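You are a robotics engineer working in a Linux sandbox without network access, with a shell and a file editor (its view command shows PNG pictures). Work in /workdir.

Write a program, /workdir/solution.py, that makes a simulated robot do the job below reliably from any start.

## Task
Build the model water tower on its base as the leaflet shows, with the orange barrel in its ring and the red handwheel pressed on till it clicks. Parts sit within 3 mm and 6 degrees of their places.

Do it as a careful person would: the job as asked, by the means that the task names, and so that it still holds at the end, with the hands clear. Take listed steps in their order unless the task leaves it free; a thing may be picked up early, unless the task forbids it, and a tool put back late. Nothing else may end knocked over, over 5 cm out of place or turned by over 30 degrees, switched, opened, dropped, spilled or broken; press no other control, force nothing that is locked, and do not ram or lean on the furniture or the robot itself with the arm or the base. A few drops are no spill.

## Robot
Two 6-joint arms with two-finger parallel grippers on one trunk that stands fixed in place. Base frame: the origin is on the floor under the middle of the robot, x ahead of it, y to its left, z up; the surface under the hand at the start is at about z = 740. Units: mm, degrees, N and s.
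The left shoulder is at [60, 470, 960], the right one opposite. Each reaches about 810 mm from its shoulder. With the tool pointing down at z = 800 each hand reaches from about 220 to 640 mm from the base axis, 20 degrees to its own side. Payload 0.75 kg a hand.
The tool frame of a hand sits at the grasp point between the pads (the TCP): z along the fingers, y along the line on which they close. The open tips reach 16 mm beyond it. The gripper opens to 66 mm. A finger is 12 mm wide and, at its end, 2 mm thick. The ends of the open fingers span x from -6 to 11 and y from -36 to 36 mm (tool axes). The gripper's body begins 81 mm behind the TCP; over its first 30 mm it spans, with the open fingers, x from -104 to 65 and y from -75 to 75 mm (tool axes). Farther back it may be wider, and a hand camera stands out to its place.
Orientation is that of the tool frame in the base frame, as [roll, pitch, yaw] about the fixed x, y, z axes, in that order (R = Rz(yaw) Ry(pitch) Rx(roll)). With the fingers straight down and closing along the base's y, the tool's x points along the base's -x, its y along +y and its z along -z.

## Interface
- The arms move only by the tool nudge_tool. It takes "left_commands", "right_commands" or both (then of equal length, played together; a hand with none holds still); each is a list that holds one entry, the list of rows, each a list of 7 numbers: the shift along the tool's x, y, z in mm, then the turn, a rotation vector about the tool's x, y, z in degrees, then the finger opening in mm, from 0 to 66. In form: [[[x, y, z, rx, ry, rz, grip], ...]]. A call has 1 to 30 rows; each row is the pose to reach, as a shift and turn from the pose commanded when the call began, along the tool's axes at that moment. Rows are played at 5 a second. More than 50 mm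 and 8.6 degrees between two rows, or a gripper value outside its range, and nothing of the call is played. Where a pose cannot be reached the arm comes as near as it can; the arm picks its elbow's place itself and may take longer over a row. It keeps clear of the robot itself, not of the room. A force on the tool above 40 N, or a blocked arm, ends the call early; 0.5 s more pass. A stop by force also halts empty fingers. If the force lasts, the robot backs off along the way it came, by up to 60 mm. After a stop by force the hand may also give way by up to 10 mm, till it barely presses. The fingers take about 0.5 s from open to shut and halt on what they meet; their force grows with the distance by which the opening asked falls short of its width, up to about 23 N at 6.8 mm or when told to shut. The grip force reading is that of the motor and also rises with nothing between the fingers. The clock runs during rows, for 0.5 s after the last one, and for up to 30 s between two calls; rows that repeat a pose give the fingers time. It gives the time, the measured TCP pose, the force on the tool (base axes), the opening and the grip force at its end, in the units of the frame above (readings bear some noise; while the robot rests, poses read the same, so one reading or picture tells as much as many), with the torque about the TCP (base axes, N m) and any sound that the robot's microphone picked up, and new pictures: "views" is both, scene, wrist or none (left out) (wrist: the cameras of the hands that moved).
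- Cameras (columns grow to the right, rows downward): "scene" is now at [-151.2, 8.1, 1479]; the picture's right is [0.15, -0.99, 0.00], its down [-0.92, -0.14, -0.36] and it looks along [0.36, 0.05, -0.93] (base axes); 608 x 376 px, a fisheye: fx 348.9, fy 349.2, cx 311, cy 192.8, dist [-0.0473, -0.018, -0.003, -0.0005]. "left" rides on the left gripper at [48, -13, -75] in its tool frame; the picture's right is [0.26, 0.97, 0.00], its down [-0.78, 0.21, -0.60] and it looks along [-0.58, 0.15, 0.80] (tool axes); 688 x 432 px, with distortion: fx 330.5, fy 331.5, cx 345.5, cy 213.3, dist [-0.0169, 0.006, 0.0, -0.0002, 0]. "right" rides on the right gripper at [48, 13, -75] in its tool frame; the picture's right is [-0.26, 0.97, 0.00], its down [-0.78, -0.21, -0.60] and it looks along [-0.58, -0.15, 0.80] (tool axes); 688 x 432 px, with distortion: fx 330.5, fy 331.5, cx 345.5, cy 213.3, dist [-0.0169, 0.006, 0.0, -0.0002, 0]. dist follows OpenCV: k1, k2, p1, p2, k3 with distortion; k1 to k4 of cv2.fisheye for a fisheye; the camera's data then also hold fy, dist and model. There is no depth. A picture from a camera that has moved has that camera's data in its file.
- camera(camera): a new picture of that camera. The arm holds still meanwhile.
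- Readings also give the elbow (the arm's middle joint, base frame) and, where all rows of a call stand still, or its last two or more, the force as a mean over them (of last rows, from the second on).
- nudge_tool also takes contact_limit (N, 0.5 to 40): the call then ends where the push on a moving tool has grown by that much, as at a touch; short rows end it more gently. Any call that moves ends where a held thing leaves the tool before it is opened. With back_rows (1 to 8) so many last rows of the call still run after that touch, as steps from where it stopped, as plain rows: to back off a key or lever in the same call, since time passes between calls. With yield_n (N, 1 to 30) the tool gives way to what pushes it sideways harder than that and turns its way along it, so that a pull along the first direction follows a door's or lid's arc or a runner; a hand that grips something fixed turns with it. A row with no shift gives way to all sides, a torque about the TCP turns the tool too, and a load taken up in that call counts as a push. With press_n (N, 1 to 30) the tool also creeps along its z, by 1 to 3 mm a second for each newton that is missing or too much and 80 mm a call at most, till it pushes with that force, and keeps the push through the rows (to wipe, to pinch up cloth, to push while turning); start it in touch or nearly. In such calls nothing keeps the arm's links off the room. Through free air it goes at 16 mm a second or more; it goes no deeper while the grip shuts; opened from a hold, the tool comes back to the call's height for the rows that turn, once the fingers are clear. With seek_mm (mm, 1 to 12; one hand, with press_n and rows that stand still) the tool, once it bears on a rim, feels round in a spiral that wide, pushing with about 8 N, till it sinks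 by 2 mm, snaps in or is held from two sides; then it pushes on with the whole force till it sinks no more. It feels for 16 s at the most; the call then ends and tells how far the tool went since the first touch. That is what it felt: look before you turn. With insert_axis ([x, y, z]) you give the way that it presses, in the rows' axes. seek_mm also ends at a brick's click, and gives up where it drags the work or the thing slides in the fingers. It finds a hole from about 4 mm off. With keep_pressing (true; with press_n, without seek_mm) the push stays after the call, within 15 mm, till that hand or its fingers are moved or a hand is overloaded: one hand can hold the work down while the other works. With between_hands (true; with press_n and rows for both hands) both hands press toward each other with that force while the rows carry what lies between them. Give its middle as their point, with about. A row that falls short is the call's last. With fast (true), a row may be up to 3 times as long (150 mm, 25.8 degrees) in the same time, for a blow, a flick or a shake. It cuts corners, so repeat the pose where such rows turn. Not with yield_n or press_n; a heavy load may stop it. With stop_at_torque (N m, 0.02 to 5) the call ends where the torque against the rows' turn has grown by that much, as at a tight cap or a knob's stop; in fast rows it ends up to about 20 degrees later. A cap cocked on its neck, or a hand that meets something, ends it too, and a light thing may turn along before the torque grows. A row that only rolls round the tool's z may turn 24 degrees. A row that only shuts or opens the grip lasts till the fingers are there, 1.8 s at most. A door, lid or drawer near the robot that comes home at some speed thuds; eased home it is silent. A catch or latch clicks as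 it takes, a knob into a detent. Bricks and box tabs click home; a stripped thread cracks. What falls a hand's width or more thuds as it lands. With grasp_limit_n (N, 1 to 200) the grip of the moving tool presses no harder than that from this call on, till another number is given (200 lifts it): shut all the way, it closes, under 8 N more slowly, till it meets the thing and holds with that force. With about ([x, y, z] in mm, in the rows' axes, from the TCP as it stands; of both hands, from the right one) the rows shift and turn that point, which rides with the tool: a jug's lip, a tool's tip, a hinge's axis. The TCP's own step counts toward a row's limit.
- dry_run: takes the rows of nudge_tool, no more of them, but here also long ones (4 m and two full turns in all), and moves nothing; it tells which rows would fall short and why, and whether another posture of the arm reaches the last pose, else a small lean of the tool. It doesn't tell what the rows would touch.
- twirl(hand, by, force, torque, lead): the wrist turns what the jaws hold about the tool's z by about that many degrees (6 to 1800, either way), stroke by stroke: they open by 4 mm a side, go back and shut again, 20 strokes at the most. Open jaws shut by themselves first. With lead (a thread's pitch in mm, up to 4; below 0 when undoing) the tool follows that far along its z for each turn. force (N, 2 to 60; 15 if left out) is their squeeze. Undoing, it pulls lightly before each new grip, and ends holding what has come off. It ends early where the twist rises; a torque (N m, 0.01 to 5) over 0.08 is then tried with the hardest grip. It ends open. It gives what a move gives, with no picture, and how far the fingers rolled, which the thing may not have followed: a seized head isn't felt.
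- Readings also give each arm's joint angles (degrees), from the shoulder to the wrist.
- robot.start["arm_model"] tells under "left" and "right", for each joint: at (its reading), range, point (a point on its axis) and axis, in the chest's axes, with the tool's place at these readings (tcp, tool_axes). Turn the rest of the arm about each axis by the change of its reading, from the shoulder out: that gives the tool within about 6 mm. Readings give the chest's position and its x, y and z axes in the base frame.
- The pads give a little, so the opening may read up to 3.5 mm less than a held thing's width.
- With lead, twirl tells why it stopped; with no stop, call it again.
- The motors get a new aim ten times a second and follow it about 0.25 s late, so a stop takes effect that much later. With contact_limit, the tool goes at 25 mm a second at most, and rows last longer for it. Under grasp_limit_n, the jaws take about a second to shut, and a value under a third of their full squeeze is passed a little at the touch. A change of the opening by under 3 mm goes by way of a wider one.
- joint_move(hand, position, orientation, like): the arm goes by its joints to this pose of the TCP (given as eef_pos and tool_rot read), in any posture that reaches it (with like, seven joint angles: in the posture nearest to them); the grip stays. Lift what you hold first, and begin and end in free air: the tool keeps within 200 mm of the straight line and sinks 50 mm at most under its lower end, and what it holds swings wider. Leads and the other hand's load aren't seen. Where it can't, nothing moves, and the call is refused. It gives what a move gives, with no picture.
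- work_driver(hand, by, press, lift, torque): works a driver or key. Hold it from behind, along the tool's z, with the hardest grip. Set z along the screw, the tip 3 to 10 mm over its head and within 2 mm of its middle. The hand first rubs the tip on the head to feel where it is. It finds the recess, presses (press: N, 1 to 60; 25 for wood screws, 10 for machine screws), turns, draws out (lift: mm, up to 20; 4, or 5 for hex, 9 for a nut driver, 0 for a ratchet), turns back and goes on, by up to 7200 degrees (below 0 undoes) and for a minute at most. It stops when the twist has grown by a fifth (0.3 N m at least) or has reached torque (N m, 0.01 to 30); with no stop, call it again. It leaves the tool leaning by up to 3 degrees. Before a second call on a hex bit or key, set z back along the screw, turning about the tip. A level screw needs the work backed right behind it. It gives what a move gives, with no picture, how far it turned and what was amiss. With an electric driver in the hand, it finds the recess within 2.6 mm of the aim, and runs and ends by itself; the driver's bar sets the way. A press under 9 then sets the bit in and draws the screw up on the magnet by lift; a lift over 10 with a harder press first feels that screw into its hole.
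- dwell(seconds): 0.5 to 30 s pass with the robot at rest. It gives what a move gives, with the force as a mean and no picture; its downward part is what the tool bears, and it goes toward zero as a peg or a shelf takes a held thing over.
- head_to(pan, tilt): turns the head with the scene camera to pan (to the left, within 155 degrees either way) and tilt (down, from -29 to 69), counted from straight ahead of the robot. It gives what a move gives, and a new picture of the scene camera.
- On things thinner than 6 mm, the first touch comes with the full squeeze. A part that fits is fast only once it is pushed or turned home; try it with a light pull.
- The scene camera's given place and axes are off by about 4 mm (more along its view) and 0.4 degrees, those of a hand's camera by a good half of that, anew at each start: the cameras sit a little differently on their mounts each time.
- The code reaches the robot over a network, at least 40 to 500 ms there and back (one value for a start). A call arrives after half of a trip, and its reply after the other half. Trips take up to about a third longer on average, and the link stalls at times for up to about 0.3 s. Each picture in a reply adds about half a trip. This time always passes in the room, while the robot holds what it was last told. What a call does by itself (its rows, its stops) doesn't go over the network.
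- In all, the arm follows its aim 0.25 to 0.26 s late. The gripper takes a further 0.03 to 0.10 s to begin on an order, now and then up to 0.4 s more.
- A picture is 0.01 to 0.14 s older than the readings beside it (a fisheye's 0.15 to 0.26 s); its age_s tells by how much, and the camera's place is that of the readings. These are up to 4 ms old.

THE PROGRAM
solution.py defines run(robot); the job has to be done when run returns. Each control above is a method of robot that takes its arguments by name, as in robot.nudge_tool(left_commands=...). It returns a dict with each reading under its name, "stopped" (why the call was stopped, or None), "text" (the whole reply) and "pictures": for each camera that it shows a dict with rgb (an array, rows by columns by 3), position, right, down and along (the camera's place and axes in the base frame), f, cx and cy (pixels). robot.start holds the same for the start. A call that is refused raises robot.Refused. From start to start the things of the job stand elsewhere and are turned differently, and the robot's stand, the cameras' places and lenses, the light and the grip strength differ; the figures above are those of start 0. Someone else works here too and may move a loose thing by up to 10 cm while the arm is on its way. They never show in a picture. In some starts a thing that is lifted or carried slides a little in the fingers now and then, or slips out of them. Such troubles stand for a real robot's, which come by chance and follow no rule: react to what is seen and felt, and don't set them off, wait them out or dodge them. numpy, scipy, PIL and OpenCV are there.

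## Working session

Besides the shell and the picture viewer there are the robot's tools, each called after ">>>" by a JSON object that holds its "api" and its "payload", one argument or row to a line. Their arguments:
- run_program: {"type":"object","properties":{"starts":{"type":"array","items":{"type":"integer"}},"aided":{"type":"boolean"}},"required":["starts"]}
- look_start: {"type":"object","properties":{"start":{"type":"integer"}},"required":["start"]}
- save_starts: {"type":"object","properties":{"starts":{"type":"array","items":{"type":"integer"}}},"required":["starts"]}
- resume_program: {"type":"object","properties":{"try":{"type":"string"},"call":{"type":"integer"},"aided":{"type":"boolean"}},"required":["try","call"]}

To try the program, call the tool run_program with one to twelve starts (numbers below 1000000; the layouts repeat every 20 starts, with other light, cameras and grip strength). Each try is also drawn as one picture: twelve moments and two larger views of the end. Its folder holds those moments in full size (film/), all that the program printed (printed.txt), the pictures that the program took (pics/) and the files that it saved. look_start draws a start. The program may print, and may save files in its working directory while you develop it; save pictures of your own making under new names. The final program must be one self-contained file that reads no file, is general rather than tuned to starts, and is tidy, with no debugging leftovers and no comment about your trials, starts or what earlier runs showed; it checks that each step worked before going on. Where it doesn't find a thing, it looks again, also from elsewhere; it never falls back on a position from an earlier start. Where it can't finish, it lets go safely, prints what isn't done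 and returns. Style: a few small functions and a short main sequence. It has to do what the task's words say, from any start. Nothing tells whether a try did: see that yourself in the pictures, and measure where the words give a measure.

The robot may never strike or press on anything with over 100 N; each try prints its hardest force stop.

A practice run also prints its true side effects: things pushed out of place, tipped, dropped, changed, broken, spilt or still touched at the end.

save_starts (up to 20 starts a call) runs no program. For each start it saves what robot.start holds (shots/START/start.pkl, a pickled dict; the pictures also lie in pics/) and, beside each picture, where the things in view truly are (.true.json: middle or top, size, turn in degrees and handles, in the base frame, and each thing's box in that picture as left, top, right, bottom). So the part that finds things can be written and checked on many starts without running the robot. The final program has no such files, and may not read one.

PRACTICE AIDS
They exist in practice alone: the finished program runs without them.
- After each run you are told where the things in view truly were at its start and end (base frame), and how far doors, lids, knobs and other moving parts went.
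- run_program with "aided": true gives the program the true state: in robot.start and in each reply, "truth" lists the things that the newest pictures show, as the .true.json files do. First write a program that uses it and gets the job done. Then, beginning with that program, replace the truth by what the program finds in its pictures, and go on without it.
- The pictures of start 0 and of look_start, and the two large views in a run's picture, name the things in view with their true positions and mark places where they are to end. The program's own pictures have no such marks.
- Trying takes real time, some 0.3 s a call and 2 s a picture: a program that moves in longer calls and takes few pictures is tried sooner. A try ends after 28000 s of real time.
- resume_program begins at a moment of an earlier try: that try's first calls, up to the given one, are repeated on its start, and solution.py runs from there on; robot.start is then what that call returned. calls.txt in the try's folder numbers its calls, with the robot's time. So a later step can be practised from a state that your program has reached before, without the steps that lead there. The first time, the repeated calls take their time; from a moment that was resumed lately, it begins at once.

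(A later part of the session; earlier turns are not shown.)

```bash
cd /workdir/dev; cat act.py
```

```text
from plan import *


# ---------------------------------------------------------------- picking up and putting down

IN_HAND = np.array([1.0, 0.4, 1.0, 1.2, 2.5, 1.2])
PINCH = pose((FINGER_MIDDLE, 0, 10))
NUDGED = np.array([0.7, 0.7, 0.05, 0.03, 0.03, 0.5])


def look(cell, hand, *names):
    view = cell.picture(hand)
    return {name: cell.measure(view, name) for name in names}


def tool_for(cell, name, T):
    """The tool's pose that puts the held thing at T."""
    return T @ inv(cell.belief.value[name])


def loosen_hold(cell, name, factor):
    cell.belief.loosen(name, scatter(factor * IN_HAND, inv(cell.belief.value[name]) @ PINCH))


def pick(cell, hand, name, grip, rise):
    """Looks at a thing on the way to it, grips it and lifts it."""
    def tool(back):
        return cell.where(name) @ grip.tool @ pose((0, 0, -back))

    opening = opening_for(grip.width, TAKING)
    cell.make_room(hand, cell.posture_for(hand, np.array([tool(BACK), tool(0), raised(tool(0), rise)])))
    cell.travel(hand, cell.posture_for(hand, tool(BACK)))
    cell.set_grip(hand, OPEN)
    cell.belief.loosen(name, rough_spread(name, cell.where(name), 6) / 16)
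    for back, strict in ((32, True), (15, False), (0, False)):
        if not cell.measure(cell.picture(hand), name, strict) and strict:
            raise Lost(name)
        if cell.room_for(hand, cell.posture_for(hand, tool(0)), cell.scene([name, *HANDS]), opening) < -2:
            raise Lost(name)
        cell.set_grip(hand, opening)
        cell.slide(hand, tool(back), 8)
    cell.settle(hand, tool(0), (tool(0) @ PINCH)[:3, 3], 1.2, 3)
    held = moved(twist(inv(cell.where(hand)) @ tool(0)) * [1, 0, 1, 0, 1, 0]) @ inv(grip.tool)
    cell.set_grip(hand, 0)
    if not -3.8 < cell.width[hand] - grip.width < 3:
        raise Lost(name)
    cell.gripped[hand] = cell.width[hand]
    cell.put(name, hand, held, np.zeros(6))
    loosen_hold(cell, name, 1)
    lift(cell, hand, name, rise)


def lift(cell, hand, name, rise):
    """Raises a gripped thing. One that stands in a socket is set upright first, lest it jam and take the rack along."""
    T = cell.where(name)
    standing = name in RACK_PLACES and tilt(T) < 20
    watched = standing and look(cell, hand, 'rack')['rack']
    for shake in (0, 2, 3):
        if standing:
            T = pose(T[:3, 3], (0, 0, heading(T)))
            cell.slide(hand, tool_for(cell, name, T), 3, False)
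        cell.slide(hand, tool_for(cell, name, raised(T, rise)), 1 if shake else 5, False, shake)
        cell.belief.loosen('rack', NUDGED * bool(watched))
        if look(cell, hand, name, *['rack'] * bool(watched)).get('rack') is not False:
            return
    raise Trouble(f'the {name} is stuck in the rack')


def let_go(cell, hand):
    """Opens the fingers a little and draws them back."""
    for name in cell.held(hand):
        cell.put(name, None, cell.where(name), rough_spread(name, cell.where(name), 3))
    cell.relax(hand)
    if cell.grip[hand] == 0:
        cell.set_grip(hand, opening_for(cell.width[hand] + 2, LEAVING))
    cell.slide(hand, cell.where(hand) @ pose((0, 0, -BACK)), 8, False)


def see_held(cell, hand, name, marks=()):
    """Measures the held thing, which may have slid in the fingers, and the marks that it is to meet."""
    views = [cell.picture(eye) for eye in [OTHER[hand]] * bool(marks) + [hand]]
    if marks and not any([cell.measure(view, mark) for view in views for mark in marks]):
        raise Lost('base')
    for factor in (0.7, 3):
        loosen_hold(cell, name, factor)
        seen = [cell.measure(view, name) for view in views]
        if True in seen and (False not in seen or factor > 1):
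            return
    raise Trouble(f'the {name} is not seen in the hand')


def sink(cell, hand, name, target, bottom):
    """Lowers the held thing to that height over its target; where it sticks, pushes harder and wiggles it."""
    def height():
        return cell.where(name)[2, 3] - target[2, 3]

    sticks, lowest = 0, height()
    while height() > bottom and sticks < 4:
        goal = max(bottom - 2, lowest - (7 if sticks else 16)) - 3 * sticks
        cell.slide(hand, tool_for(cell, name, raised(target, goal)), 0.7 if sticks else 3, False, sticks and 2.5 + 0.5 * sticks)
        sticks = sticks + 1 if height() > lowest - 4 or height() > goal + 4 + 3 * sticks else 0
        lowest = min(lowest, height())
    return height() <= bottom


def tipped(seat, target, outward):
    """A pose near the target that leans away from the tower, shifted so far outward."""
    away = turn(2, np.degrees(np.arctan2(seat.place[1, 3], seat.place[0, 3])))
    return target @ away @ pose((outward, 0, 0), (0, 9, 0)) @ inv(away)


def pass_gate(cell, hand, name, seat, gate, bottom):
    """Lines the part up over one gate, watched by both hands, and lowers it through."""
    level, *marks = gate
    for _ in range(4):
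        for height, within in ((level + 6, 1.2), (level + 3.5, 0.7)):
            see_held(cell, hand, name, marks)
            target = seat.where(cell, marks[0])
            entry = tipped(seat, target, -2) if seat.tipped else target
            cell.settle(hand, tool_for(cell, name, raised(entry, height)), raised(target, level)[:3, 3], within)
        for outward in (-2, 2.5) if seat.tipped else ():
            cell.slide(hand, tool_for(cell, name, raised(tipped(seat, target, outward), level - 3)), 1, False)
        if sink(cell, hand, name, target, max(bottom, level - 6)) and sink(cell, hand, name, target, bottom):
            return
        cell.relax(hand)
        cell.slide(hand, tool_for(cell, name, raised(target, level + 8)), 4, False)
        cell.belief.loosen('base', NUDGED)
    raise Trouble(f'the {name} does not go in')


def watch(cell, hand, name, seat, level):
    """Brings the other hand to where it will see the part meet a gate."""
    watcher, target, thing = OTHER[hand], seat.where(cell), THINGS[name]
    tools = tool_for(cell, name, np.array([raised(target, height) for height in (level + 5, 0, seat.rise)]))
    arms = [arm_scene(hand, q, cell.width[hand]) for q in cell.posture_for(hand, np.r_[tools, tools[1:2] @ pose((0, 0, -BACK))])]
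    things, part = cell.scene(HANDS), [(thing.hulls, raised(target, height)) for height in (0, seat.rise)]
    foot = apply(raised(target, level + 5), thinned(thing.shape.points[thing.shape.points[:, 2] < 12], 12))
    ahead = unit((foot.mean(0) - (tools[0] @ MOUNT[hand])[:3, 3]) * [1, 1, 0])
    unlike = [side * 0.87 * ahead - (0, 0, 0.5) for side in (1, -1)]
    _, q = viewpoint(cell, watcher, foot, things + part + sum(arms, []), 150, 30, unlike, things + arms[0])
    cell.travel(watcher, park_posture(watcher) if q is None or cell.route(watcher, q) is None else q)
    cell.set_grip(watcher, OPEN)


def carry(cell, hand, name, seat):
    postures = cell.posture_for(hand, tool_for(cell, name, np.array([raised(seat.where(cell), z) for z in (seat.rise, 0)])))
    cell.make_room(hand, postures)
    cell.travel(hand, postures[0])


def put_down(cell, hand, name, seat):
    carry(cell, hand, name, seat)
    with suppress(Trouble):
        see_held(cell, hand, name)
    cell.settle(hand, tool_for(cell, name, raised(seat.place, 24)), seat.place[:3, 3], 1.0)
    if not sink(cell, hand, name, seat.place, 3):
        raise Trouble(f'the {name} does not come down')
    cell.slide(hand, tool_for(cell, name, raised(seat.place, -2)), 2, False)
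    let_go(cell, hand)


def insert(cell, hand, name, seat):
    carry(cell, hand, name, seat)
    cell.belief.loosen('base', NUDGED)
    cell.clicked &= name != 'wheel'
    for gate, bottom in zip(seat.gates, [level + 9 for level, *_ in seat.gates[1:]] + [2 + seat.catch]):
        watch(cell, hand, name, seat, gate[0])
        pass_gate(cell, hand, name, seat, gate, bottom)
    cell.slide(hand, tool_for(cell, name, raised(seat.where(cell), -3)), 2, False)
    cell.put(name, seat.holder, seat.on(seat.holder), np.ones(6))
    let_go(cell, hand)
    cell.belief.loosen('base', 2 * NUDGED)
    look(cell, OTHER[hand], 'base')


def transfer(cell, name, seat, daring):
    """Makes one move of a thing toward its seat; if that fails in the hand, the thing is put back."""
    move = plan_move(cell, name, seat, daring)
    cell.belief.turn_frame(name, move.symmetry)
    origin = Seat(None, cell.where(name), rise=move.rise)
    try:
        pick(cell, move.hand, name, move.grip, move.rise)
        (insert if move.seat.gates else put_down)(cell, move.hand, name, move.seat)
    except Trouble:
        with suppress(Trouble):
            if cell.held(move.hand):
                put_down(cell, move.hand, name, origin)
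        if cell.grip[move.hand] == 0:
            let_go(cell, move.hand)
        raise


# ---------------------------------------------------------------- the job

def is_seated(cell, name):
    """Whether a part is seen at its seat from two sides; if so, it counts as part of the tower from here on."""
    seat, thing, seen = SEATS[name], THINGS[name], []
    if norm(middle_of(thing.shape, seat.where(cell)) - middle_of(thing.shape, cell.where(name))) > 8:
        return False
    cell.put(name, seat.holder, cell.belief.between(seat.holder, name), [2, 2, 3, 1.5, 1.5, 0.1 if thing.round else 2.5])
    for view in views_of(cell, name, 2, elevation=40):
        cell.belief.loosen('base', NUDGED)
        seen += [cell.measure(view, other) for other in dict.fromkeys(['base', seat.holder, name])][-1:]
    if not any(seen):
        raise Lost(name)
    error = thing.offset(seat.where(cell), cell.where(name))
    if max(norm(error[:2]), abs(error[2]), norm(error[3:]) / 2) > 2.6 + seat.catch:
        return False
    cell.put(name, seat.holder, seat.on(seat.holder) @ moved(error * [0.7, 0.7, 0.3, 0.5, 0.5, 0.7]), [0.4, 0.4, 0.3, 0.7, 0.7, 0.7])
    return True


def install(cell, name):
    """Moves a part until it is seen at its seat. After a failure, it and what it rests on are sought anew."""
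    failures = 0
    if is_missing(cell, name):
        locate(cell, name)
    for _ in range(10):
        try:
            if is_seated(cell, name):
                return
            transfer(cell, name, SEATS[name], failures / 2)
        except Trouble as trouble:
            print(f'{trouble}; trying again')
            failures += 1
            for other in dict.fromkeys([getattr(trouble, 'name', cell.root(name)), cell.root(name), name]):
                (find if other == 'rack' else locate)(cell, other)
    raise Trouble(f'the {name} could not be fitted')


def press_wheel(cell):
    """Pushes the handwheel down with shut fingertips, harder and harder, until it has clicked."""
    for depth in (6, 12, 20, 30):
        if cell.clicked:
            return
        move = plan_move(cell, 'wheel', SEATS['wheel'], 0)
        hand, tool = move.hand, cell.where('wheel') @ move.symmetry @ move.grip.tool
        cell.make_room(hand, cell.posture_for(hand, np.array([raised(tool, 40), tool])))
        cell.travel(hand, cell.posture_for(hand, raised(tool, 40)))
        look(cell, hand, 'base', 'wheel')
        cell.set_grip(hand, 0)
        tips = (tool @ pose((FINGER_MIDDLE, 0, 16)))[:3, 3]
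        tool = shifted(tool, apply(cell.where('wheel'), [(0, 0, 10)])[0] - tips)
        cell.settle(hand, raised(tool, 8), tips, 1)
        cell.slide(hand, raised(tool, -depth), 1.5, False)
        cell.slide(hand, raised(tool, 40), 8, False)
        cell.set_grip(hand, OPEN)
    if not cell.clicked:
        raise Trouble('the wheel does not click')


def survey(cell):
    """Finds everything, and learns the errors of both arms from looks at the base."""
    for hand in HANDS:
        cell.measure_mount(cell.view(hand, cell.robot.start['pictures'][hand]), hand)
        cell.restart(hand)
    for name in THINGS:
        forget(cell, name)
    for name, place in RACK_PLACES.items():
        cell.put(name, 'rack', place, [1, 1, 0.1, 2, 2, 2])
    view = overview(cell)
    for name in ('leaflet', 'rack', 'base'):
        for sighting in sightings(cell, view, name)[:1]:
            adopt(cell, view, name, sighting)
    locate(cell, 'base')
    for hand in HANDS:
        for view in views_of(cell, 'base', 3, [hand]):
            cell.measure(view, 'base')
    for name in ('rack', 'platform', 'frame', 'green', 'roof', 'cream', 'barrel', 'wheel'):
        find(cell, name)
    map_bare_table(cell, overview(cell))


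def position_base(cell):
    """Moves the base, if need be, to where every seat can be reached."""
    goal = best_base_pose(cell)
    for failures in range(4):
        if goal is None or norm(THINGS['base'].offset(goal, cell.where('base'))) < 6:
            return
        with suppress(Trouble):
            transfer(cell, 'base', Seat(None, goal, rise=THINGS['base'].lift), failures / 2)
        locate(cell, 'base')


def run(robot):
    cell, left_to_do = Cell(robot), list(SEATS)
    try:
        survey(cell)
        position_base(cell)
        for name in SEATS:
            install(cell, name)
            if name == 'wheel':
                press_wheel(cell)
            left_to_do.remove(name)
        print('The water tower is built.')
    except Trouble as trouble:
        print(f'Not done: {", ".join(left_to_do)}, because {trouble}.')
    for hand in HANDS:
        with suppress(Trouble):
            if cell.grip[hand] == 0:
                let_go(cell, hand)
            cell.park(hand)
```

```bash
cd /workdir/dev; cat plan.py; cat kit.py
```

```text
from find import *


# ---------------------------------------------------------------- where things go, and by which grip

class Seat:
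    """A part's place in the frame of the tower's base, or in the room if nothing holds it.

    On the way down the part passes gates: (height above the place, what holds the gate, more things to go by).
    A catch may hold it up so far above its place. Where nothing leads it in, it enters tipped."""

    def __init__(self, holder, place, *gates, rise=30, catch=0, tipped=False):
        self.holder, self.place, self.gates = holder, pose(place) if np.ndim(place) == 1 else place, gates
        self.rise, self.catch, self.tipped = max([rise] + [gate[0] + 20 for gate in gates]), catch, tipped

    def on(self, holder):
        return inv(SEATS[holder].place) @ self.place if holder in SEATS else self.place

    def where(self, cell, holder=None):
        return cell.where(holder or self.holder) @ self.on(holder or self.holder)


SEATS = {**{leg: Seat('base', np.add(corner, (0, 0, 15.2)), (16.1, 'base')) for leg, corner in zip(LEGS, CORNERS)},
         'frame': Seat('base', (0, 0, 68.2), (61.5, 'base', *LEGS)),
         'platform': Seat('frame', (0, 0, 119.1), (10.6, 'frame', *LEGS)),
         'ladder': Seat('base', np.add(SLOT, (0, 0, 15.2)), (108.9, 'platform'), (10, 'base')),
         'pipe': Seat('base', (0, 0, 15.2), (118.9, 'platform'), (14.1, 'base')),
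         'green': Seat('platform', (0, 0, 124.1), (10, 'platform'), rise=48),
         'cream': Seat('green', (0, 0, 160.1), (7, 'green', 'platform')),
         'roof': Seat('cream', (0, 0, 196.1), (7, 'cream', 'green')),
         'wheel': Seat('base', np.add(VALVE, (0, 0, 30.5)), (8.8, 'base'), catch=3),
         'barrel': Seat('base', np.add(RING, (0, 0, 15.2)), (5.5, 'base'), tipped=True)}
BACK = 50
TAKING, LEAVING = 16, 8
RELAY = 3
Move = namedtuple('Move', 'hand grip seat rise symmetry')


def opening_for(width, slack):
    return min(OPEN, round(width + slack))


def grip_costs(cell, name, T, rise, scene, slack):
    """How awkward it is to grip a thing at T and to lift it, by hand, symmetry and grip."""
    thing = THINGS[name]
    tools = every(T, thing.symmetries, [grip.tool for grip in thing.grips])
    openings, extra = np.tile([(opening_for(grip.width, slack), grip.cost / 2) for grip in thing.grips],
                              (len(thing.symmetries), 1)).T
    costs, down = np.full((2, len(tools)), np.inf), np.flatnonzero(tools[:, 2, 2] < 0.05)
    tools, openings, extra = tools[down], openings[down], extra[down]
    stations = np.array([tools, tools @ pose((0, 0, -BACK / 2)), tools @ pose((0, 0, -BACK)), raised(tools, rise)])
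    for side, hand in enumerate(HANDS):
        q = inverse(hand, stations)
        cost, gap = strain(q).max(0) + 2 * (1 + tools[:, 2, 2]) + extra, np.zeros(len(tools))
        for opening in set(openings[np.isfinite(cost)]):
            usable = np.isfinite(cost) & (openings == opening)
            gap[usable] = cell.room_for(hand, q[:, usable], scene, opening, False).min(0)
        costs[side, down] = np.where(gap > 0, cost + 2 / (1 + abs(gap) / 2), np.inf)
    return costs.reshape(2, len(thing.symmetries), -1)


def map_bare_table(cell, view):
    """Notes how far each place on the table is from anything but the table and the tower's base."""
    points = apply(inv(cell.where(view.eye)), BENCH)
    x, y = np.clip(view.project(points), 0, view.size - 1).astype(int).T
    hue, brightness = (view.colours[y, x] - view.white)[:, :2], (view.colours[y, x] - view.white)[:, 2]
    under = ~unscreened(points, [(THINGS['base'].hulls, cell.belief.between(view.eye, 'base'), 9)])
    bare = (norm(hue - (0.01, -0.03), axis=1) < 0.12) & (-0.8 < brightness) & (brightness < 0.3) | under
    grid = cv2.medianBlur(bare.reshape(len(BENCH_X), -1).astype(np.uint8), 5)
    cell.bare = GRID * cv2.distanceTransform(np.pad(grid, 1), cv2.DIST_L2, 3)[1:-1, 1:-1]


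def fits_on_table(cell, name, T, scene, margin):
    points = apply(T, np.vstack([THINGS[name].shape.patches[::3], THINGS[name].shape.corners[::3]]))
    x, y = np.clip(((points - BENCH[0])[:, :2] / GRID).round(), 0, np.subtract(cell.bare.shape, 1)).astype(int).T
    return cell.bare[x, y].min() > margin and clearance(scene, points, 0, floor=0) > margin


def stops_for(cell, name, scene):
    """Free places, the nearest to both arms, at which a thing can be put down and gripped anew."""
    thing, stops = THINGS[name], []
    poses = resting_poses(thing, [thing.rests[-1 if thing.shape.corners[:, 2].max() > 100 else 0]])[::2]
    spots = BENCH[((BENCH - BENCH[0]) % (7 * GRID) == 0).all(1)]
    for spot in sorted(spots, key=lambda spot: max(norm(spot - shoulder) for shoulder in SHOULDER.values())):
        if len(stops) < 12 * len(poses) + 20:
            stops += [Seat(None, T) for T in shifted(poses, spot) if fits_on_table(cell, name, T, scene, 14)]
    return stops


def plan_move(cell, name, seat, daring):
    """The next move of a thing toward its seat: straight there, or to a stop on the table. Daring varies the choice."""
    thing, scene = THINGS[name], cell.scene([name, *HANDS])
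    rise = seat.rise if norm((cell.where(name) - seat.where(cell))[:2, 3]) < 10 else thing.lift
    here = grip_costs(cell, name, cell.where(name), rise, scene, TAKING)
    seats, costs = [seat], [grip_costs(cell, name, seat.where(cell), seat.rise, scene, LEAVING)]
    here, costs[0] = (cost + daring * cell.dice.random(cost.shape) for cost in (here, costs[0]))
    if (here.min(1) + costs[0].min(1)).min() > RELAY + 3 + 2 * daring and name != 'base':
        seats += stops_for(cell, name, scene)
        costs += [grip_costs(cell, name, stop.place, stop.rise, scene, TAKING) for stop in seats[1:]]
    table = np.min(costs, 2)
    onward = np.r_[0, np.full(len(seats) - 1, np.inf)][:, None, None]
    for _ in range(3):
        onward[1:, 0, 0] = (table[1:] + (table + onward).min(0)).min((1, 2)) + RELAY + 4 * (name in RACK_PLACES)
    total = here.min(1) + table + onward
    if not np.isfinite(total.min()):
        raise Trouble(f'there is no way to grip the {name}')
    stop, side, index = np.unravel_index(total.argmin(), total.shape)
    first, second = (thing.symmetries[cost[side, :, index].argmin()] for cost in (here, costs[stop]))
    grip = thing.grips[index]
    return Move(HANDS[side], grip._replace(tool=second @ grip.tool), seats[stop], rise, first @ inv(second))


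def building_cost(cell, base, taking, limit):
    """How awkward it would be to build on a base at that pose; the count ends at the limit."""
    tower = [(THINGS['base'].hulls, base)] + [(THINGS[name].hulls, base @ seat.place) for name, seat in SEATS.items()]
    around, total = [(THINGS[name].hulls, cell.where(name)) for name in ('rack', 'leaflet')], 0
    for name in ('wheel', 'ladder', 'barrel', *LEGS, 'pipe', 'platform', 'frame'):
        scene = around + tower[:list(SEATS).index(name) + 1]
        there = grip_costs(cell, name, base @ SEATS[name].place, SEATS[name].rise, scene, LEAVING).min(1)
        relayed = np.inf if name in RACK_PLACES else taking[name].min() + there.min() + RELAY
        total += max(0, min((taking[name] + there).min(), relayed) - 1)
        if total >= limit:
            break
    return total


def best_base_pose(cell):
    """Where the base should stand for the arms to reach every seat; as near as may be to where it is."""
    start, scene = cell.where('base'), cell.scene(['base', *HANDS])
    taking = {name: grip_costs(cell, name, cell.where(name), THINGS[name].lift,
                               cell.scene(['base', *HANDS, *list(SEATS)[:i + 1]]), TAKING).min(1)
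              for i, name in enumerate(SEATS)}
    holding = grip_costs(cell, 'base', start, THINGS['base'].lift, scene, TAKING).min(1)
    best = building_cost(cell, start, taking, np.inf), None
    shifts = [(0, 0), (-42, 0), (42, 0), *product([-22, -85, -125, -160], (0, 18, 36, -18, -36))]
    moves = [(3 + norm(shift) / 50 + abs(angle) / 40 + 5 * (norm(shift) > 45 or abs(angle) > 27), shift, angle)
             for shift, angle in product(shifts, (0, 13, -13, 26, -26, 55, -55, 85, -85))]
    for cost, shift, angle in sorted(moves):
        T = shifted(start @ turn(2, angle), (*shift, 0))
        if cost < best[0] and fits_on_table(cell, 'base', T, scene, 5) \
                and np.isfinite((holding + grip_costs(cell, 'base', T, THINGS['base'].lift, scene, LEAVING).min(1)).min()):
            best = min(best, (cost + building_cost(cell, T, taking, best[0] - cost), T), key=lambda b: b[0])
    return best[1]
from belief import *


# ---------------------------------------------------------------- the kit

UPRIGHT = (np.eye(4),)
LEANS = np.arange(-110, 111, 10)
FINGER_MIDDLE = 3.2
Grip = namedtuple('Grip', 'tool width cost')


class Thing:
    """A thing's shape, the turns that leave it unchanged, the ways it can rest on a table and be gripped."""

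    def __init__(self, solids, turns=1, grips=(), rests=UPRIGHT, bulk=None, spacing=2.0, flip=(), lean=7, lift=30):
        self.shape, self.lean, self.lift = Shape(solids, spacing), lean, lift
        self.hulls = [solid.hull for solid in bulk or solids]
        self.turns, self.round = turns, turns > 4
        self.symmetries = every(spins(turns), [np.eye(4), *flip])
        self.rests = [raised(T, -apply(T, self.shape.corners)[:, 2].min()) for T in rests]
        self.grips = [grip for group in grips for grip in group]

    def offset(self, goal, T):
        """The least step from the goal to a pose like T."""
        steps = twist(inv(goal) @ T @ self.symmetries)
        return steps[norm(steps, axis=1).argmin()] * [1, 1, 1, 1, 1, not self.round]


def grips(point, beyond, width, yaws=(0,), lean=110, cost=0):
    """Tool poses at which the fingertips reach so far beyond a point of a thing."""
    return [Grip(pose(point) @ pointing(yaw, angle)[0] @ pose((-FINGER_MIDDLE, 0, reach - 16)), width, cost)
            for yaw in yaws for angle, reach in np.broadcast(LEANS, beyond) if abs(angle) <= lean and reach > -5]


def shallow(depth):
    """For each lean, the reach at which a fingertip's corner passes the axis of a lying thing by that depth."""
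    return (depth - 5 * abs(np.cos(np.radians(LEANS)))) / (abs(np.sin(np.radians(LEANS))) + 1e-6)


def cup(foot, top, outside, hole, chamfer=1.5):
    return [(outside, foot), (outside, top), *[(hole + chamfer, top)] * (chamfer > 0), (hole, top - chamfer), (hole, foot)]


def rod(paint, radius, start, end, weight=1.0):
    way = np.subtract(end, start)
    spin = unit(np.cross([0, 0, 1], way)) * np.degrees(np.arccos(unit(way)[2]))
    return lathed(paint, [(radius, 0), (radius, norm(way))], start, spin, sides=8, weight=weight)


CORNERS = [(x, y, 0) for x in (-36, 36) for y in (-36, 36)]
SLOT, RING, VALVE = (0, -58.5, 0), (-74, -35, 0), (73.8, -30, 0)
LYING = (turn(1, 90),)
UPSIDE_DOWN = (turn(1, 180),)


def make_base():
    rim = np.array([np.add(centre, 30 * turn(2, 90 * i + a)[:2, 0]) for i, centre in
                    enumerate([(70, 35.5), (-70, 35.5), (-70, -51.5), (70, -51.5)]) for a in (0, 30, 60, 90)])
    return Thing([Solid('ground', np.array([np.c_[rim, np.full(len(rim), z)] for z in (0, 15)]), weight=0),
                  *(squared('stone', cup(15.2, 31.3, 10.37, 5.22), at) for at in CORNERS),
                  lathed('stone', cup(15.2, 29.3, 10.55, 5.22)),
                  squared('stone', cup(15.2, 25.2, 6.07, 2.46), SLOT, longer=(9, 0)),
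                  lathed('stone', cup(15.2, 20.7, 14.7, 11.5, 0), RING),
                  squared('green', [(10.9, 15.2), (10.9, 30.5)], VALVE),
                  lathed('steel', [(2.86, 30.5), (2.86, 39.3)], VALVE, sides=12),
                  rod('blue', 2.8, (10, 0, 18.7), (62, 0, 18.7))],
                 grips=[grips((0, 0, 25), 5, 21, np.arange(0, 360, 15), 50)], lean=0.4, lift=60)


RACK_PLACES = {**{f'leg {i + 1}': pose((75, 53.2 * (i - 1.5), 8)) for i in range(4)},
               'pipe': pose((-0.2, 59.8, 8)), 'ladder': pose((-0.2, -40.5, 8), (0, 0, -90))}


def make_rack():
    at = [T[:3, 3] * [1, 1, 0] for T in RACK_PLACES.values()]
    return Thing([*(squared('wood', cup(8, 26.3, 10.64, 6.88, 0), xy) for xy in at[:4]),
                  lathed('wood', cup(8, 26.3, 12, 6.3, 0), at[4]),
                  squared('wood', cup(8, 26.3, 7.76, 4.06, 0), at[5], longer=(0, 9.1)),
                  brick('wood', (-110, 110), (-110, 110), (0, 8), weight=0.3)], lean=0.4)


def make_leg():
    return Thing([squared('rust', [(3.5, 0), (5, 1.5), (5, 50.7)]), squared('rust', [(7.8, 50.7), (7.8, 53)]),
                  squared('rust', [(5, 53), (5, 103.9)]), lathed('rust', [(2.95, 103.9), (2.95, 111.5), (1.1, 114.5)], sides=12)],
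                 4, [grips((0, 0, 93), 10, 10), grips((0, 0, 93), 3.5, 10, cost=3)], UPRIGHT + (turn(1, 88),), lift=40)


def make_pipe():
    return Thing([lathed('blue', [(3.45, 0), (4.95, 1.5), (4.95, 136), (3.45, 137.5)], sides=16)],
                 12, [grips((0, 0, 130), 7, 10), grips((0, 0, 129), shallow(3.8), 10, cost=3)], UPRIGHT + LYING,
                 flip=[pose((0, 0, 137.5), (0, 180, 0))], lift=40)


def make_ladder():
    rails = [squared('yellow', [(0.5, 0), (1.45, 1), (1.45, 134.7), (0.5, 135.7)], (x, 0, 0), longer=(0, 0.63))
             for x in (-9.53, 9.53)]
    rungs = [rod('yellow', 1.05, (-8.1, 0, z), (8.1, 0, z), 0.5) for z in np.linspace(6, 129.7, 18)]
    holds = [grips((0, 0, 129), 7, 22, [90]), grips((0, 0, 126), shallow(1.6), 22, [90], cost=4),
             grips((0, 0, 127), 7, 4, cost=8)]
    return Thing(rails + rungs, 2, holds, UPRIGHT + (turn(0, 90),),
                 [brick('yellow', (-11, 11), (-2, 2), (0, 135.7))], flip=[pose((0, 0, 135.7), (0, 180, 0))], lift=40)


def make_frame():
    sleeves = [squared('steel', cup(0, 17.8, 8.22, 5.48, 1.2), at) for at in CORNERS]
    girder = [[brick('steel', (-27.8, 27.8), (34, 38), z, spin=(0, 0, 90 * side)) for side in range(4)]
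              for z in ((0, 2.4), (15.4, 17.8), (0, 17.8))]
    return Thing(sleeves + girder[0] + girder[1], 4, [grips((0, 36, 11), 7, 4, [0, 180], 50)],
                 bulk=sleeves + girder[2], flip=[pose((0, 0, 17.8), (0, 180, 0))])


def make_platform():
    body = [brick('deck', (-51.9, 51.9), (-51.9, 51.9), (0, 5)),
            lathed('steel', [(24.75, 5), (24.75, 13.5), (23.25, 15), (7, 15), (5.45, 13.4), (5.45, 5)], sides=32),
            squared('steel', cup(0, 5, 6.6, 3.7, 0), (0, -58.3, 0), longer=(8.7, 0), weight=2.5)]
    holes = [lathed('dark', [(3.6, 5), (3.6, 5.01)], at, sides=12) for at in CORNERS]
    posts = [(-15, -50.3), (-50.3, -50.3), (-50.3, 50.3), (50.3, 50.3), (50.3, -50.3), (15, -50.3)]
    rails = [rod('steel', 0.8, (*a, 21), (*b, 21), 0.4) for a, b in zip(posts, posts[1:])]
    fences = [brick('steel', (a[0], b[0] + 0.5), (a[1], b[1] + 0.5), (5, 22)) for a, b in zip(posts, posts[1:])]
    return Thing(body + holes + rails, 1, [grips((0, 0, 12), 5, 49.5, np.arange(0, 360, 15), 50)], bulk=body + fences)


def make_section(paint):
    body = [lathed(paint, [(27.95, 0), (27.95, 36)], sides=32),
            lathed('steel', [(24.7, 36), (24.7, 41.5), (23.2, 43)], sides=32)]
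    bands = [lathed('rust', [(27.8, z), (27.8, z + 2.9)], sides=32, weight=0.5) for z in (3.2, 27.4)]
    return Thing(body + bands, 24, [grips((0, 0, 24), 8, 56, lean=80)], UPRIGHT + LYING, body)


def make_roof():
    return Thing([lathed('brick', [(30, 0), (30, 9.8), (7, 24.3)], sides=32),
                  lathed('brick', [(7, 24.3), (7, 37.5), (2.9, 40.6)], sides=16)], 24, [grips((0, 0, 32), 5, 14, lean=60)])


def make_wheel():
    return Thing([lathed('red', [(14, 4.1), (14, 12), (10.86, 12), (10.86, 8.8), (6.5, 8.8), (6.5, 9.8), (3.2, 9.8), (3.2, 0)])],
                 24, [grips((0, 0, 9), 5, 28, lean=70)], turn(1, [0, 22, 45, 180]), spacing=1.5)


def make_barrel():
    holds = [grips((0, 0, 21), 6, 21.5), grips((0, 0, 21), 1.8, 21.5, cost=4)]
    return Thing([lathed('orange', [(10.7, 0), (10.7, 31.8)])], 24, holds, UPRIGHT + LYING,
                 spacing=1.5, flip=[pose((0, 0, 31.8), (0, 180, 0))])


def make_leaflet():
    return Thing([tapered('paper', (0, -210, 210, -96, 96), (265, -210, 210, 36, 42))], spacing=8, lean=0.4)


LEGS = [f'leg {i}' for i in (1, 2, 3, 4)]
THINGS = {'base': make_base(), 'rack': make_rack(), 'leaflet': make_leaflet(), **dict.fromkeys(LEGS, make_leg()),
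          'frame': make_frame(), 'platform': make_platform(), 'ladder': make_ladder(), 'pipe': make_pipe(),
          'green': make_section('green'), 'cream': make_section('cream'), 'roof': make_roof(),
          'wheel': make_wheel(), 'barrel': make_barrel()}
```

```bash
cd /workdir/dev; cat cell.py
```

```text
from kit import *
from vis import *


# ---------------------------------------------------------------- keeping clear

TABLE = 740
ROOM = [brick('dark', (-300, 195), (-700, 700), (700, 840)).hull, brick('dark', (0, 900), (-900, -640), (700, 1300)).hull]
FOREARM_HULL = brick('dark', (-30, 30), (-30, 30), (-260, 30)).hull
FAR = 30
GRID = 4
BENCH_X, BENCH_Y = range(255, 800, GRID), range(-640, 560, GRID)
BENCH = np.array(list(product(BENCH_X, BENCH_Y, [TABLE])), float)


class Trouble(Exception):
    """A step didn't go as it should."""


class Lost(Trouble):
    def __init__(self, name):
        super().__init__(f'the {name} is not where it should be')
        self.name = name


def clearance(scene, centres, radii, floor=TABLE):
    """The least gap between each set of balls and the table or the hulls of a scene, up to FAR."""
    gaps = np.minimum(centres[..., 2] - floor - radii, FAR)
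    radii = np.broadcast_to(radii, gaps.shape)
    for hulls, T in scene:
        corners = apply(T, np.vstack([hull.corners for hull in hulls]))
        near = np.maximum(corners.min(0) - centres, centres - corners.max(0)).max(-1) - radii < FAR
        if near.any():
            local = apply(inv(T), centres[near])
            gaps[near] = np.minimum(gaps[near], np.min([hull.gap(local) for hull in hulls], 0) - radii[near])
    return gaps.min(-1)


def arm_scene(hand, q, opening):
    frames = joint_frames(hand, q)
    return [(BODY_HULLS + finger_hulls(round(opening)), frames[-1]), ([FOREARM_HULL], frames[3])]


def stepped(hand, corners, length, angle):
    """Postures along straight lines between the corners, no farther apart than that; the first is left out."""
    path = []
    for start, end in zip(corners, corners[1:]):
        T = forward(hand, np.linspace(start, end, 5))
        steps = twist(inv(T[:-1]) @ T[1:])
        count = 4 * max(norm(steps[:, :3], axis=1).max() / length, norm(steps[:, 3:], axis=1).max() / angle)
        path += list(np.linspace(start, end, int(count) + 2)[1:])


def park_posture(hand):
    return inverse(hand, shifted(pointing(0, 5)[0], np.add(SHOULDER[hand], (240, 0, 120)) * [1, 0.85, 1]))


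# ---------------------------------------------------------------- the robot and its room

class Cell:
    def __init__(self, robot):
        self.robot, self.belief = robot, Belief()
        self.known, self.command, self.width = [], {}, {}
        self.grip = dict.fromkeys(HANDS, OPEN)
        self.aim, self.side, self.trim, self.whites, self.gripped = {}, {}, {}, {}, {}
        self.clicked, self.bare, self.dice = False, None, np.random.default_rng(0)
        self.take(robot.start)

    def call(self, control, **arguments):
        try:
            reply = getattr(self.robot, control)(**arguments)
        except self.robot.Refused as refusal:
            raise Trouble(f'{control} was refused: {refusal}')
        self.take(reply)
        return reply

    def take(self, reply):
        for sound in re.findall('click|snap|pop', ' '.join(re.findall('heard.*', reply.get('text', '')))):
            self.clicked = sound != 'pop'
        for hand in HANDS if 'left_eef_pos' in reply else ():
            T = pose(reply[hand + '_eef_pos'], Rotation.from_euler('xyz', reply[hand + '_tool_rot'], True).as_rotvec(True))
            self.belief.read(hand, inverse(hand, T))
            self.width[hand] = reply[hand + '_gripper_width']

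    def put(self, name, parent, T, spread):
        self.belief.set(name, parent, T, spread)
        self.known += [name] * (name not in self.known)

    def where(self, name):
        return self.belief.where(name)

    def held(self, hand):
        return [name for name in self.known if self.belief.parent[name] == hand]

    def root(self, name):
        """The loose thing that carries the named one, or that one itself."""
        return self.root(self.belief.parent[name]) if self.belief.parent[name] in THINGS else name

    def family(self, name):
        """A thing and all that it carries."""
        return [name] + [member for other in self.known if self.belief.parent[other] == name for member in self.family(other)]

    def scene(self, without=()):
        """The hulls of the things and of the arms, each group with its pose."""
        things = [(THINGS[name].hulls, self.where(name)) for name in self.known
                  if name not in without and self.belief.parent[name] not in without]
        return things + [part for hand in HANDS if hand not in without
                         for part in arm_scene(hand, self.belief.posture(hand), self.width[hand])]

    def room_for(self, hand, q, scene, opening=None, loaded=True):
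        """The clearance of an arm, and of what it holds, in each of the postures."""
        balls = [hand_balls(round(opening or self.width[hand]))]
        for name in self.held(hand) if loaded else ():
            points = apply(self.belief.value[name], thinned(THINGS[name].shape.points, 80))
            balls.append(np.c_[points, np.ones(len(points))])
        return clearance(scene + [(ROOM, np.eye(4))], *arm_balls(hand, q, np.vstack(balls)))

    # moving

    def restart(self, hand):
        """Gives the arm a known command that holds it where it is."""
        q = self.aim[hand] = self.belief.joints[hand]
        self.command[hand], self.side[hand], self.trim[hand] = q - friction_band(hand, q)[0], np.zeros(6), np.zeros(6)
        T = forward(hand, self.command[hand])
        self.call('joint_move', hand=hand, position=T[:3, 3].tolist(),
                  orientation=Rotation.from_matrix(T[:3, :3]).as_euler('xyz', True).tolist())

    def play(self, hand, commands):
        """Sends joint commands as rows of nudge_tool."""
        commands = stepped(hand, [self.command[hand], *commands], 46, 8)
        for first in range(0, len(commands), 30):
            batch = commands[first:first + 30]
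            rows = twist(inv(forward(hand, self.command[hand])) @ forward(hand, batch))
            rows = np.c_[rows, np.full(len(rows), self.grip[hand])]
            stopped = self.call('nudge_tool', **{hand + '_commands': [rows.tolist()]})['stopped']
            self.command[hand] = batch[-1]
            if stopped:
                self.restart(hand)
            for name in self.held(hand):
                if 'left the tool' in str(stopped) or self.width[hand] < self.gripped[hand] - 2.2:
                    self.put(name, None, self.where(name), np.ones(6))
                    raise Trouble(f'the {name} slipped out')
            if stopped:
                raise Trouble(f'the {hand} arm was stopped: {stopped}')

    def follow(self, hand, path, free=True, shake=0):
        """Leads the arm through true postures; each joint's command runs ahead by its friction.

        What a move in free air falls short by is made up for in the next one. With shake the tool also circles."""
        wanted = path - self.belief.value[hand + ' joints']
        middle, half = friction_band(hand, wanted)
        sides = []
        for step in np.diff(np.vstack([self.belief.joints[hand] if free else self.aim[hand], wanted]), axis=0):
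            self.side[hand] = np.where(abs(step) > 0.03, np.sign(step), self.side[hand])
            sides.append(self.side[hand])
        trims = self.trim[hand] * 0.93 ** np.arange(len(path))[:, None]
        commands = wanted - middle + sides * half + trims
        circle = shake * turn(2, 72 * np.arange(len(path)))[:, :3, 0]
        self.aim[hand] = wanted[-1]
        self.play(hand, [*inverse(hand, shifted(forward(hand, commands), circle)), commands[-1]] if shake else commands)
        if free:
            self.trim[hand] = np.clip(0.6 * (trims[-1] + wanted[-1] - self.belief.joints[hand]), -0.7, 0.7)
            self.aim[hand] = self.belief.joints[hand]

    def relax(self, hand):
        """Takes the load off the arm's joints."""
        q = self.aim[hand] = self.belief.joints[hand]
        self.side[hand] = np.zeros(6)
        self.play(hand, [q - friction_band(hand, q)[0] + self.trim[hand] / 2])

    def posture_for(self, hand, T):
        q = inverse(hand, T @ inv(self.belief.value[hand]))
        if np.isnan(q).any() or (q < LOWEST - 5).any() or (q > HIGHEST + 4).any():
            raise Trouble(f'the {hand} arm cannot reach far enough')
        return q

    def slide(self, hand, T, step=12, free=True, shake=0):
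        """Moves the tool along a straight line; unless it is free, from where it was last sent."""
        start = self.where(hand)
        if not free:
            start = forward(hand, self.aim[hand] + self.belief.value[hand + ' joints']) @ self.belief.value[hand]
        way = twist(inv(start) @ T)
        count = int(max(norm(way[:3]) / step, norm(way[3:]) / 4)) + 1
        poses = np.array([start @ moved(way * (i + 1) / count) for i in range(count)])
        self.follow(hand, self.posture_for(hand, poses), free, shake)

    def settle(self, hand, T, point, within, tries=4):
        """Corrects the tool's pose until a point that rides with it (base frame, at the goal) is in place."""
        for _ in range(tries):
            error = self.where(hand) @ inv(T)
            miss = apply(error, [point])[0] - point
            if norm(miss * [1, 1, 0.3]) < within and norm(twist(error)[3:]) < within:
                return
            self.slide(hand, T, 6)

    def is_clear(self, hand, corners, scene):
        path = np.vstack([corners[0], stepped(hand, corners, 12, 4)])
        gaps = self.room_for(hand, path, scene)
        covered = np.r_[0, np.cumsum(norm(np.diff(forward(hand, path)[:, :3, 3], axis=0), axis=1))]
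        wanted = np.minimum(gaps[0] + 0.15 * covered, gaps[-1] + 0.15 * (covered[-1] - covered))
        return (gaps > np.minimum(wanted, 20) - 2).all()

    def ways_out(self, hand, q, scene):
        """Postures in the open, above or behind a given one, that can be reached from it in a straight line."""
        T = forward(hand, q)
        ways = np.vstack([(0, 0, 1), -T[:3, 2], -pointing(np.arange(0, 360, 45), 45)[:, :3, 2]])
        vias = np.vstack([inverse(hand, shifted([T] * len(ways), size * ways)) for size in (45, 110, 190)])
        vias = np.vstack([vias, q - [(0, 8, 0, 0, 0, 0), (0, 16, -4, 0, 0, 0), (0, 28, -10, 0, 0, 0)]])
        vias = vias[np.isfinite(strain(vias))]
        return [[via] for via in vias if self.room_for(hand, via, scene) > 18 and self.is_clear(hand, [q, via], scene)]

    def route(self, hand, goal):
        """Corners of a clear way to a posture, if there is one: straight, or by way of postures in the open."""
        scene, start = self.scene([hand]), self.belief.posture(hand)
        if self.is_clear(hand, [start, goal], scene):
            return [start, goal]
        routes = [[start, *out, *middle, *back, goal] for out, middle, back in
                  product([[], *self.ways_out(hand, start, scene)], ([], [park_posture(hand)]), [[], *self.ways_out(hand, goal, scene)])]
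        blocked = set()
        for corners in sorted(routes, key=lambda r: norm(np.diff(r, axis=0) * [3, 3, 2, 1, 1, 0.5], axis=1).sum()):
            for leg in zip(map(tuple, corners), map(tuple, corners[1:])):
                if leg in blocked or not self.is_clear(hand, np.array(leg), scene):
                    blocked.add(leg)
                    break
            else:
                return corners

    def travel(self, hand, goal):
        corners, path = self.route(hand, goal), []
        if corners is None and not self.held(OTHER[hand]) and self.route(OTHER[hand], park_posture(OTHER[hand])):
            self.park(OTHER[hand])
            corners = self.route(hand, goal)
        if corners is None:
            raise Trouble(f'there is no clear way for the {hand} arm')
        for start, end in zip(corners, corners[1:]):
            line = np.vstack([start, stepped(hand, [start, end], 40, 7.5)])
            path += [0.6 * line[0] + 0.4 * line[1], *line[1:-1], 0.3 * line[-2] + 0.7 * line[-1], line[-1]]
        self.follow(hand, np.array(path))

    def park(self, hand):
        if abs(self.belief.posture(hand) - park_posture(hand)).max() > 8:
            self.travel(hand, park_posture(hand))

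    def make_room(self, hand, postures):
        """Parks the other arm if it is in the way of these postures."""
        other = OTHER[hand]
        if self.room_for(hand, postures, arm_scene(other, self.belief.posture(other), self.width[other])).min() < FAR - 5:
            self.park(other)

    def set_grip(self, hand, opening):
        if opening != self.grip[hand]:
            self.grip[hand] = opening
            self.play(hand, [self.command[hand]] * 3)

    # seeing

    def picture(self, camera):
        return self.view(camera, self.call('camera', camera=camera)['pictures'][camera])

    def view(self, camera, picture):
        view = View(picture, camera + ' eye')
        if camera not in HANDS:
            axes = Rotation.from_matrix(np.transpose([picture[key] for key in ('right', 'down', 'along')]))
            self.belief.set(view.eye, None, pose(picture['position'], axes.as_rotvec(True)), [4, 4, 6, 0.4, 0.4, 0.4])
        view.white = self.whites.get(camera, view.white)
        view.balance(apply(inv(self.where(view.eye)), BENCH[::9]))
        self.whites[camera] = view.white
        return view

    def screens(self, eye, without):
        back = inv(self.where(eye))
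        own = self.belief.parent[eye]
        scene = [(THINGS[name].hulls, self.where(name)) for name in self.known if name not in without]
        for hand in HANDS:
            scene += ([(finger_hulls(round(self.width[hand])), self.where(hand))] if hand == own else
                      arm_scene(hand, self.belief.posture(hand), self.width[hand]))
        return [(hulls, back @ T, 0.7) for hulls, T in scene]

    def measure(self, view, name, strict=False):
        """Fits a thing near where it is believed to be. None: not in view; False: not there."""
        prior, spread = self.belief.between(view.eye, name), self.belief.doubt(view.eye, name)[0]
        shape, screens = THINGS[name].shape, self.screens(view.eye, [name])
        T, information, match, count = fit(view, shape, prior, spread, screens)
        if count < 30:
            return None
        if match < 0.36 or strict and (match < 0.42 or view.painted(shape, visible_patches(view, shape, T, screens), T) < 0.2):
            return False
        self.belief.update(view.eye, name, T, information)
        return True

    def measure_mount(self, view, hand):
        """Learns from the open fingers how the camera sits on the hand."""
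        prior, spread = self.belief.between(view.eye, hand), self.belief.doubt(view.eye, hand)[0]
        T, information, match, _ = fit(view, finger_shape(), prior, spread, starts=[pose((0, 0, z)) for z in (-3, 0, 3)])
        if match > 0.45:
            self.belief.update(view.eye, hand, T, information / 4)


# ---------------------------------------------------------------- viewpoints

GAZE = unit(np.array([0, -0.2, 1]))
VIEW_TURNS = every(pointing(np.arange(0, 360, 20), [0, 12, 24, 36, 48, 60, 72]), turn(2, [0, 40, -40, 90, -90]))


def in_sight(eye, points, scene):
    """Which points a hand's camera at that pose has between its open fingers, with nothing before them."""
    x, y, z = apply(inv(eye), points).T
    seen = (abs(y) < 0.6 * z) & ((abs(x) < 0.3 * z) | (y < -0.3 * z) & (abs(x) < 0.9 * z))
    for hulls, T in scene:
        back = inv(T)
        for hull in hulls:
            seen &= ~hull.hides((back @ eye)[:3, 3], apply(back, points), -0.5)
    return seen


def viewpoint(cell, hand, points, scene, distance=170, elevation=45, unlike=(), hiding=()):
    """The cost and the best posture from which a hand's camera sees the points broadside, along none of the unlike lines."""
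    eyes = VIEW_TURNS @ MOUNT[hand]
    sights = np.tile(eyes[:, :3, :3] @ GAZE, (3, 1))
    reach = np.repeat([distance, 1.3 * distance, 1.8 * distance], len(eyes))
    tools = shifted(np.tile(VIEW_TURNS, (3, 1, 1)), points.mean(0) - reach[:, None] * sights - np.tile(eyes[:, :3, 3], (3, 1)))
    q = inverse(hand, tools)
    cost = (strain(q) + 2.5 * (reach / distance - 1) + ((np.degrees(np.arcsin(-sights[:, 2])) - elevation) / 25) ** 2
            + np.nan_to_num(abs(q - cell.belief.posture(hand)).max(1)) / 200)
    thin = inv(np.cov(points.T) + 4 * np.eye(3))
    cost += 2 * (1 - np.sqrt(np.einsum('ni,ij,nj->n', sights, thin, sights) / np.linalg.eigvalsh(thin)[-1]))
    for sight in unlike:
        cost += 3 * np.exp(-(norm(sights - sight, axis=1) / 0.5) ** 2)
    order = np.argsort(cost)[:min(np.isfinite(cost).sum(), 400)]
    order = order[cell.room_for(hand, q[order], scene, OPEN) > 22] if len(order) else order
    best = np.inf, None
    for i in order[:60]:
        if cost[i] < best[0]:
            seen = in_sight(tools[i] @ MOUNT[hand], points, hiding).mean()
            best = min(best, (cost[i] + 8 * (1 - seen) if seen > 0.3 else np.inf, q[i]), key=lambda b: b[0])
    return best
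```

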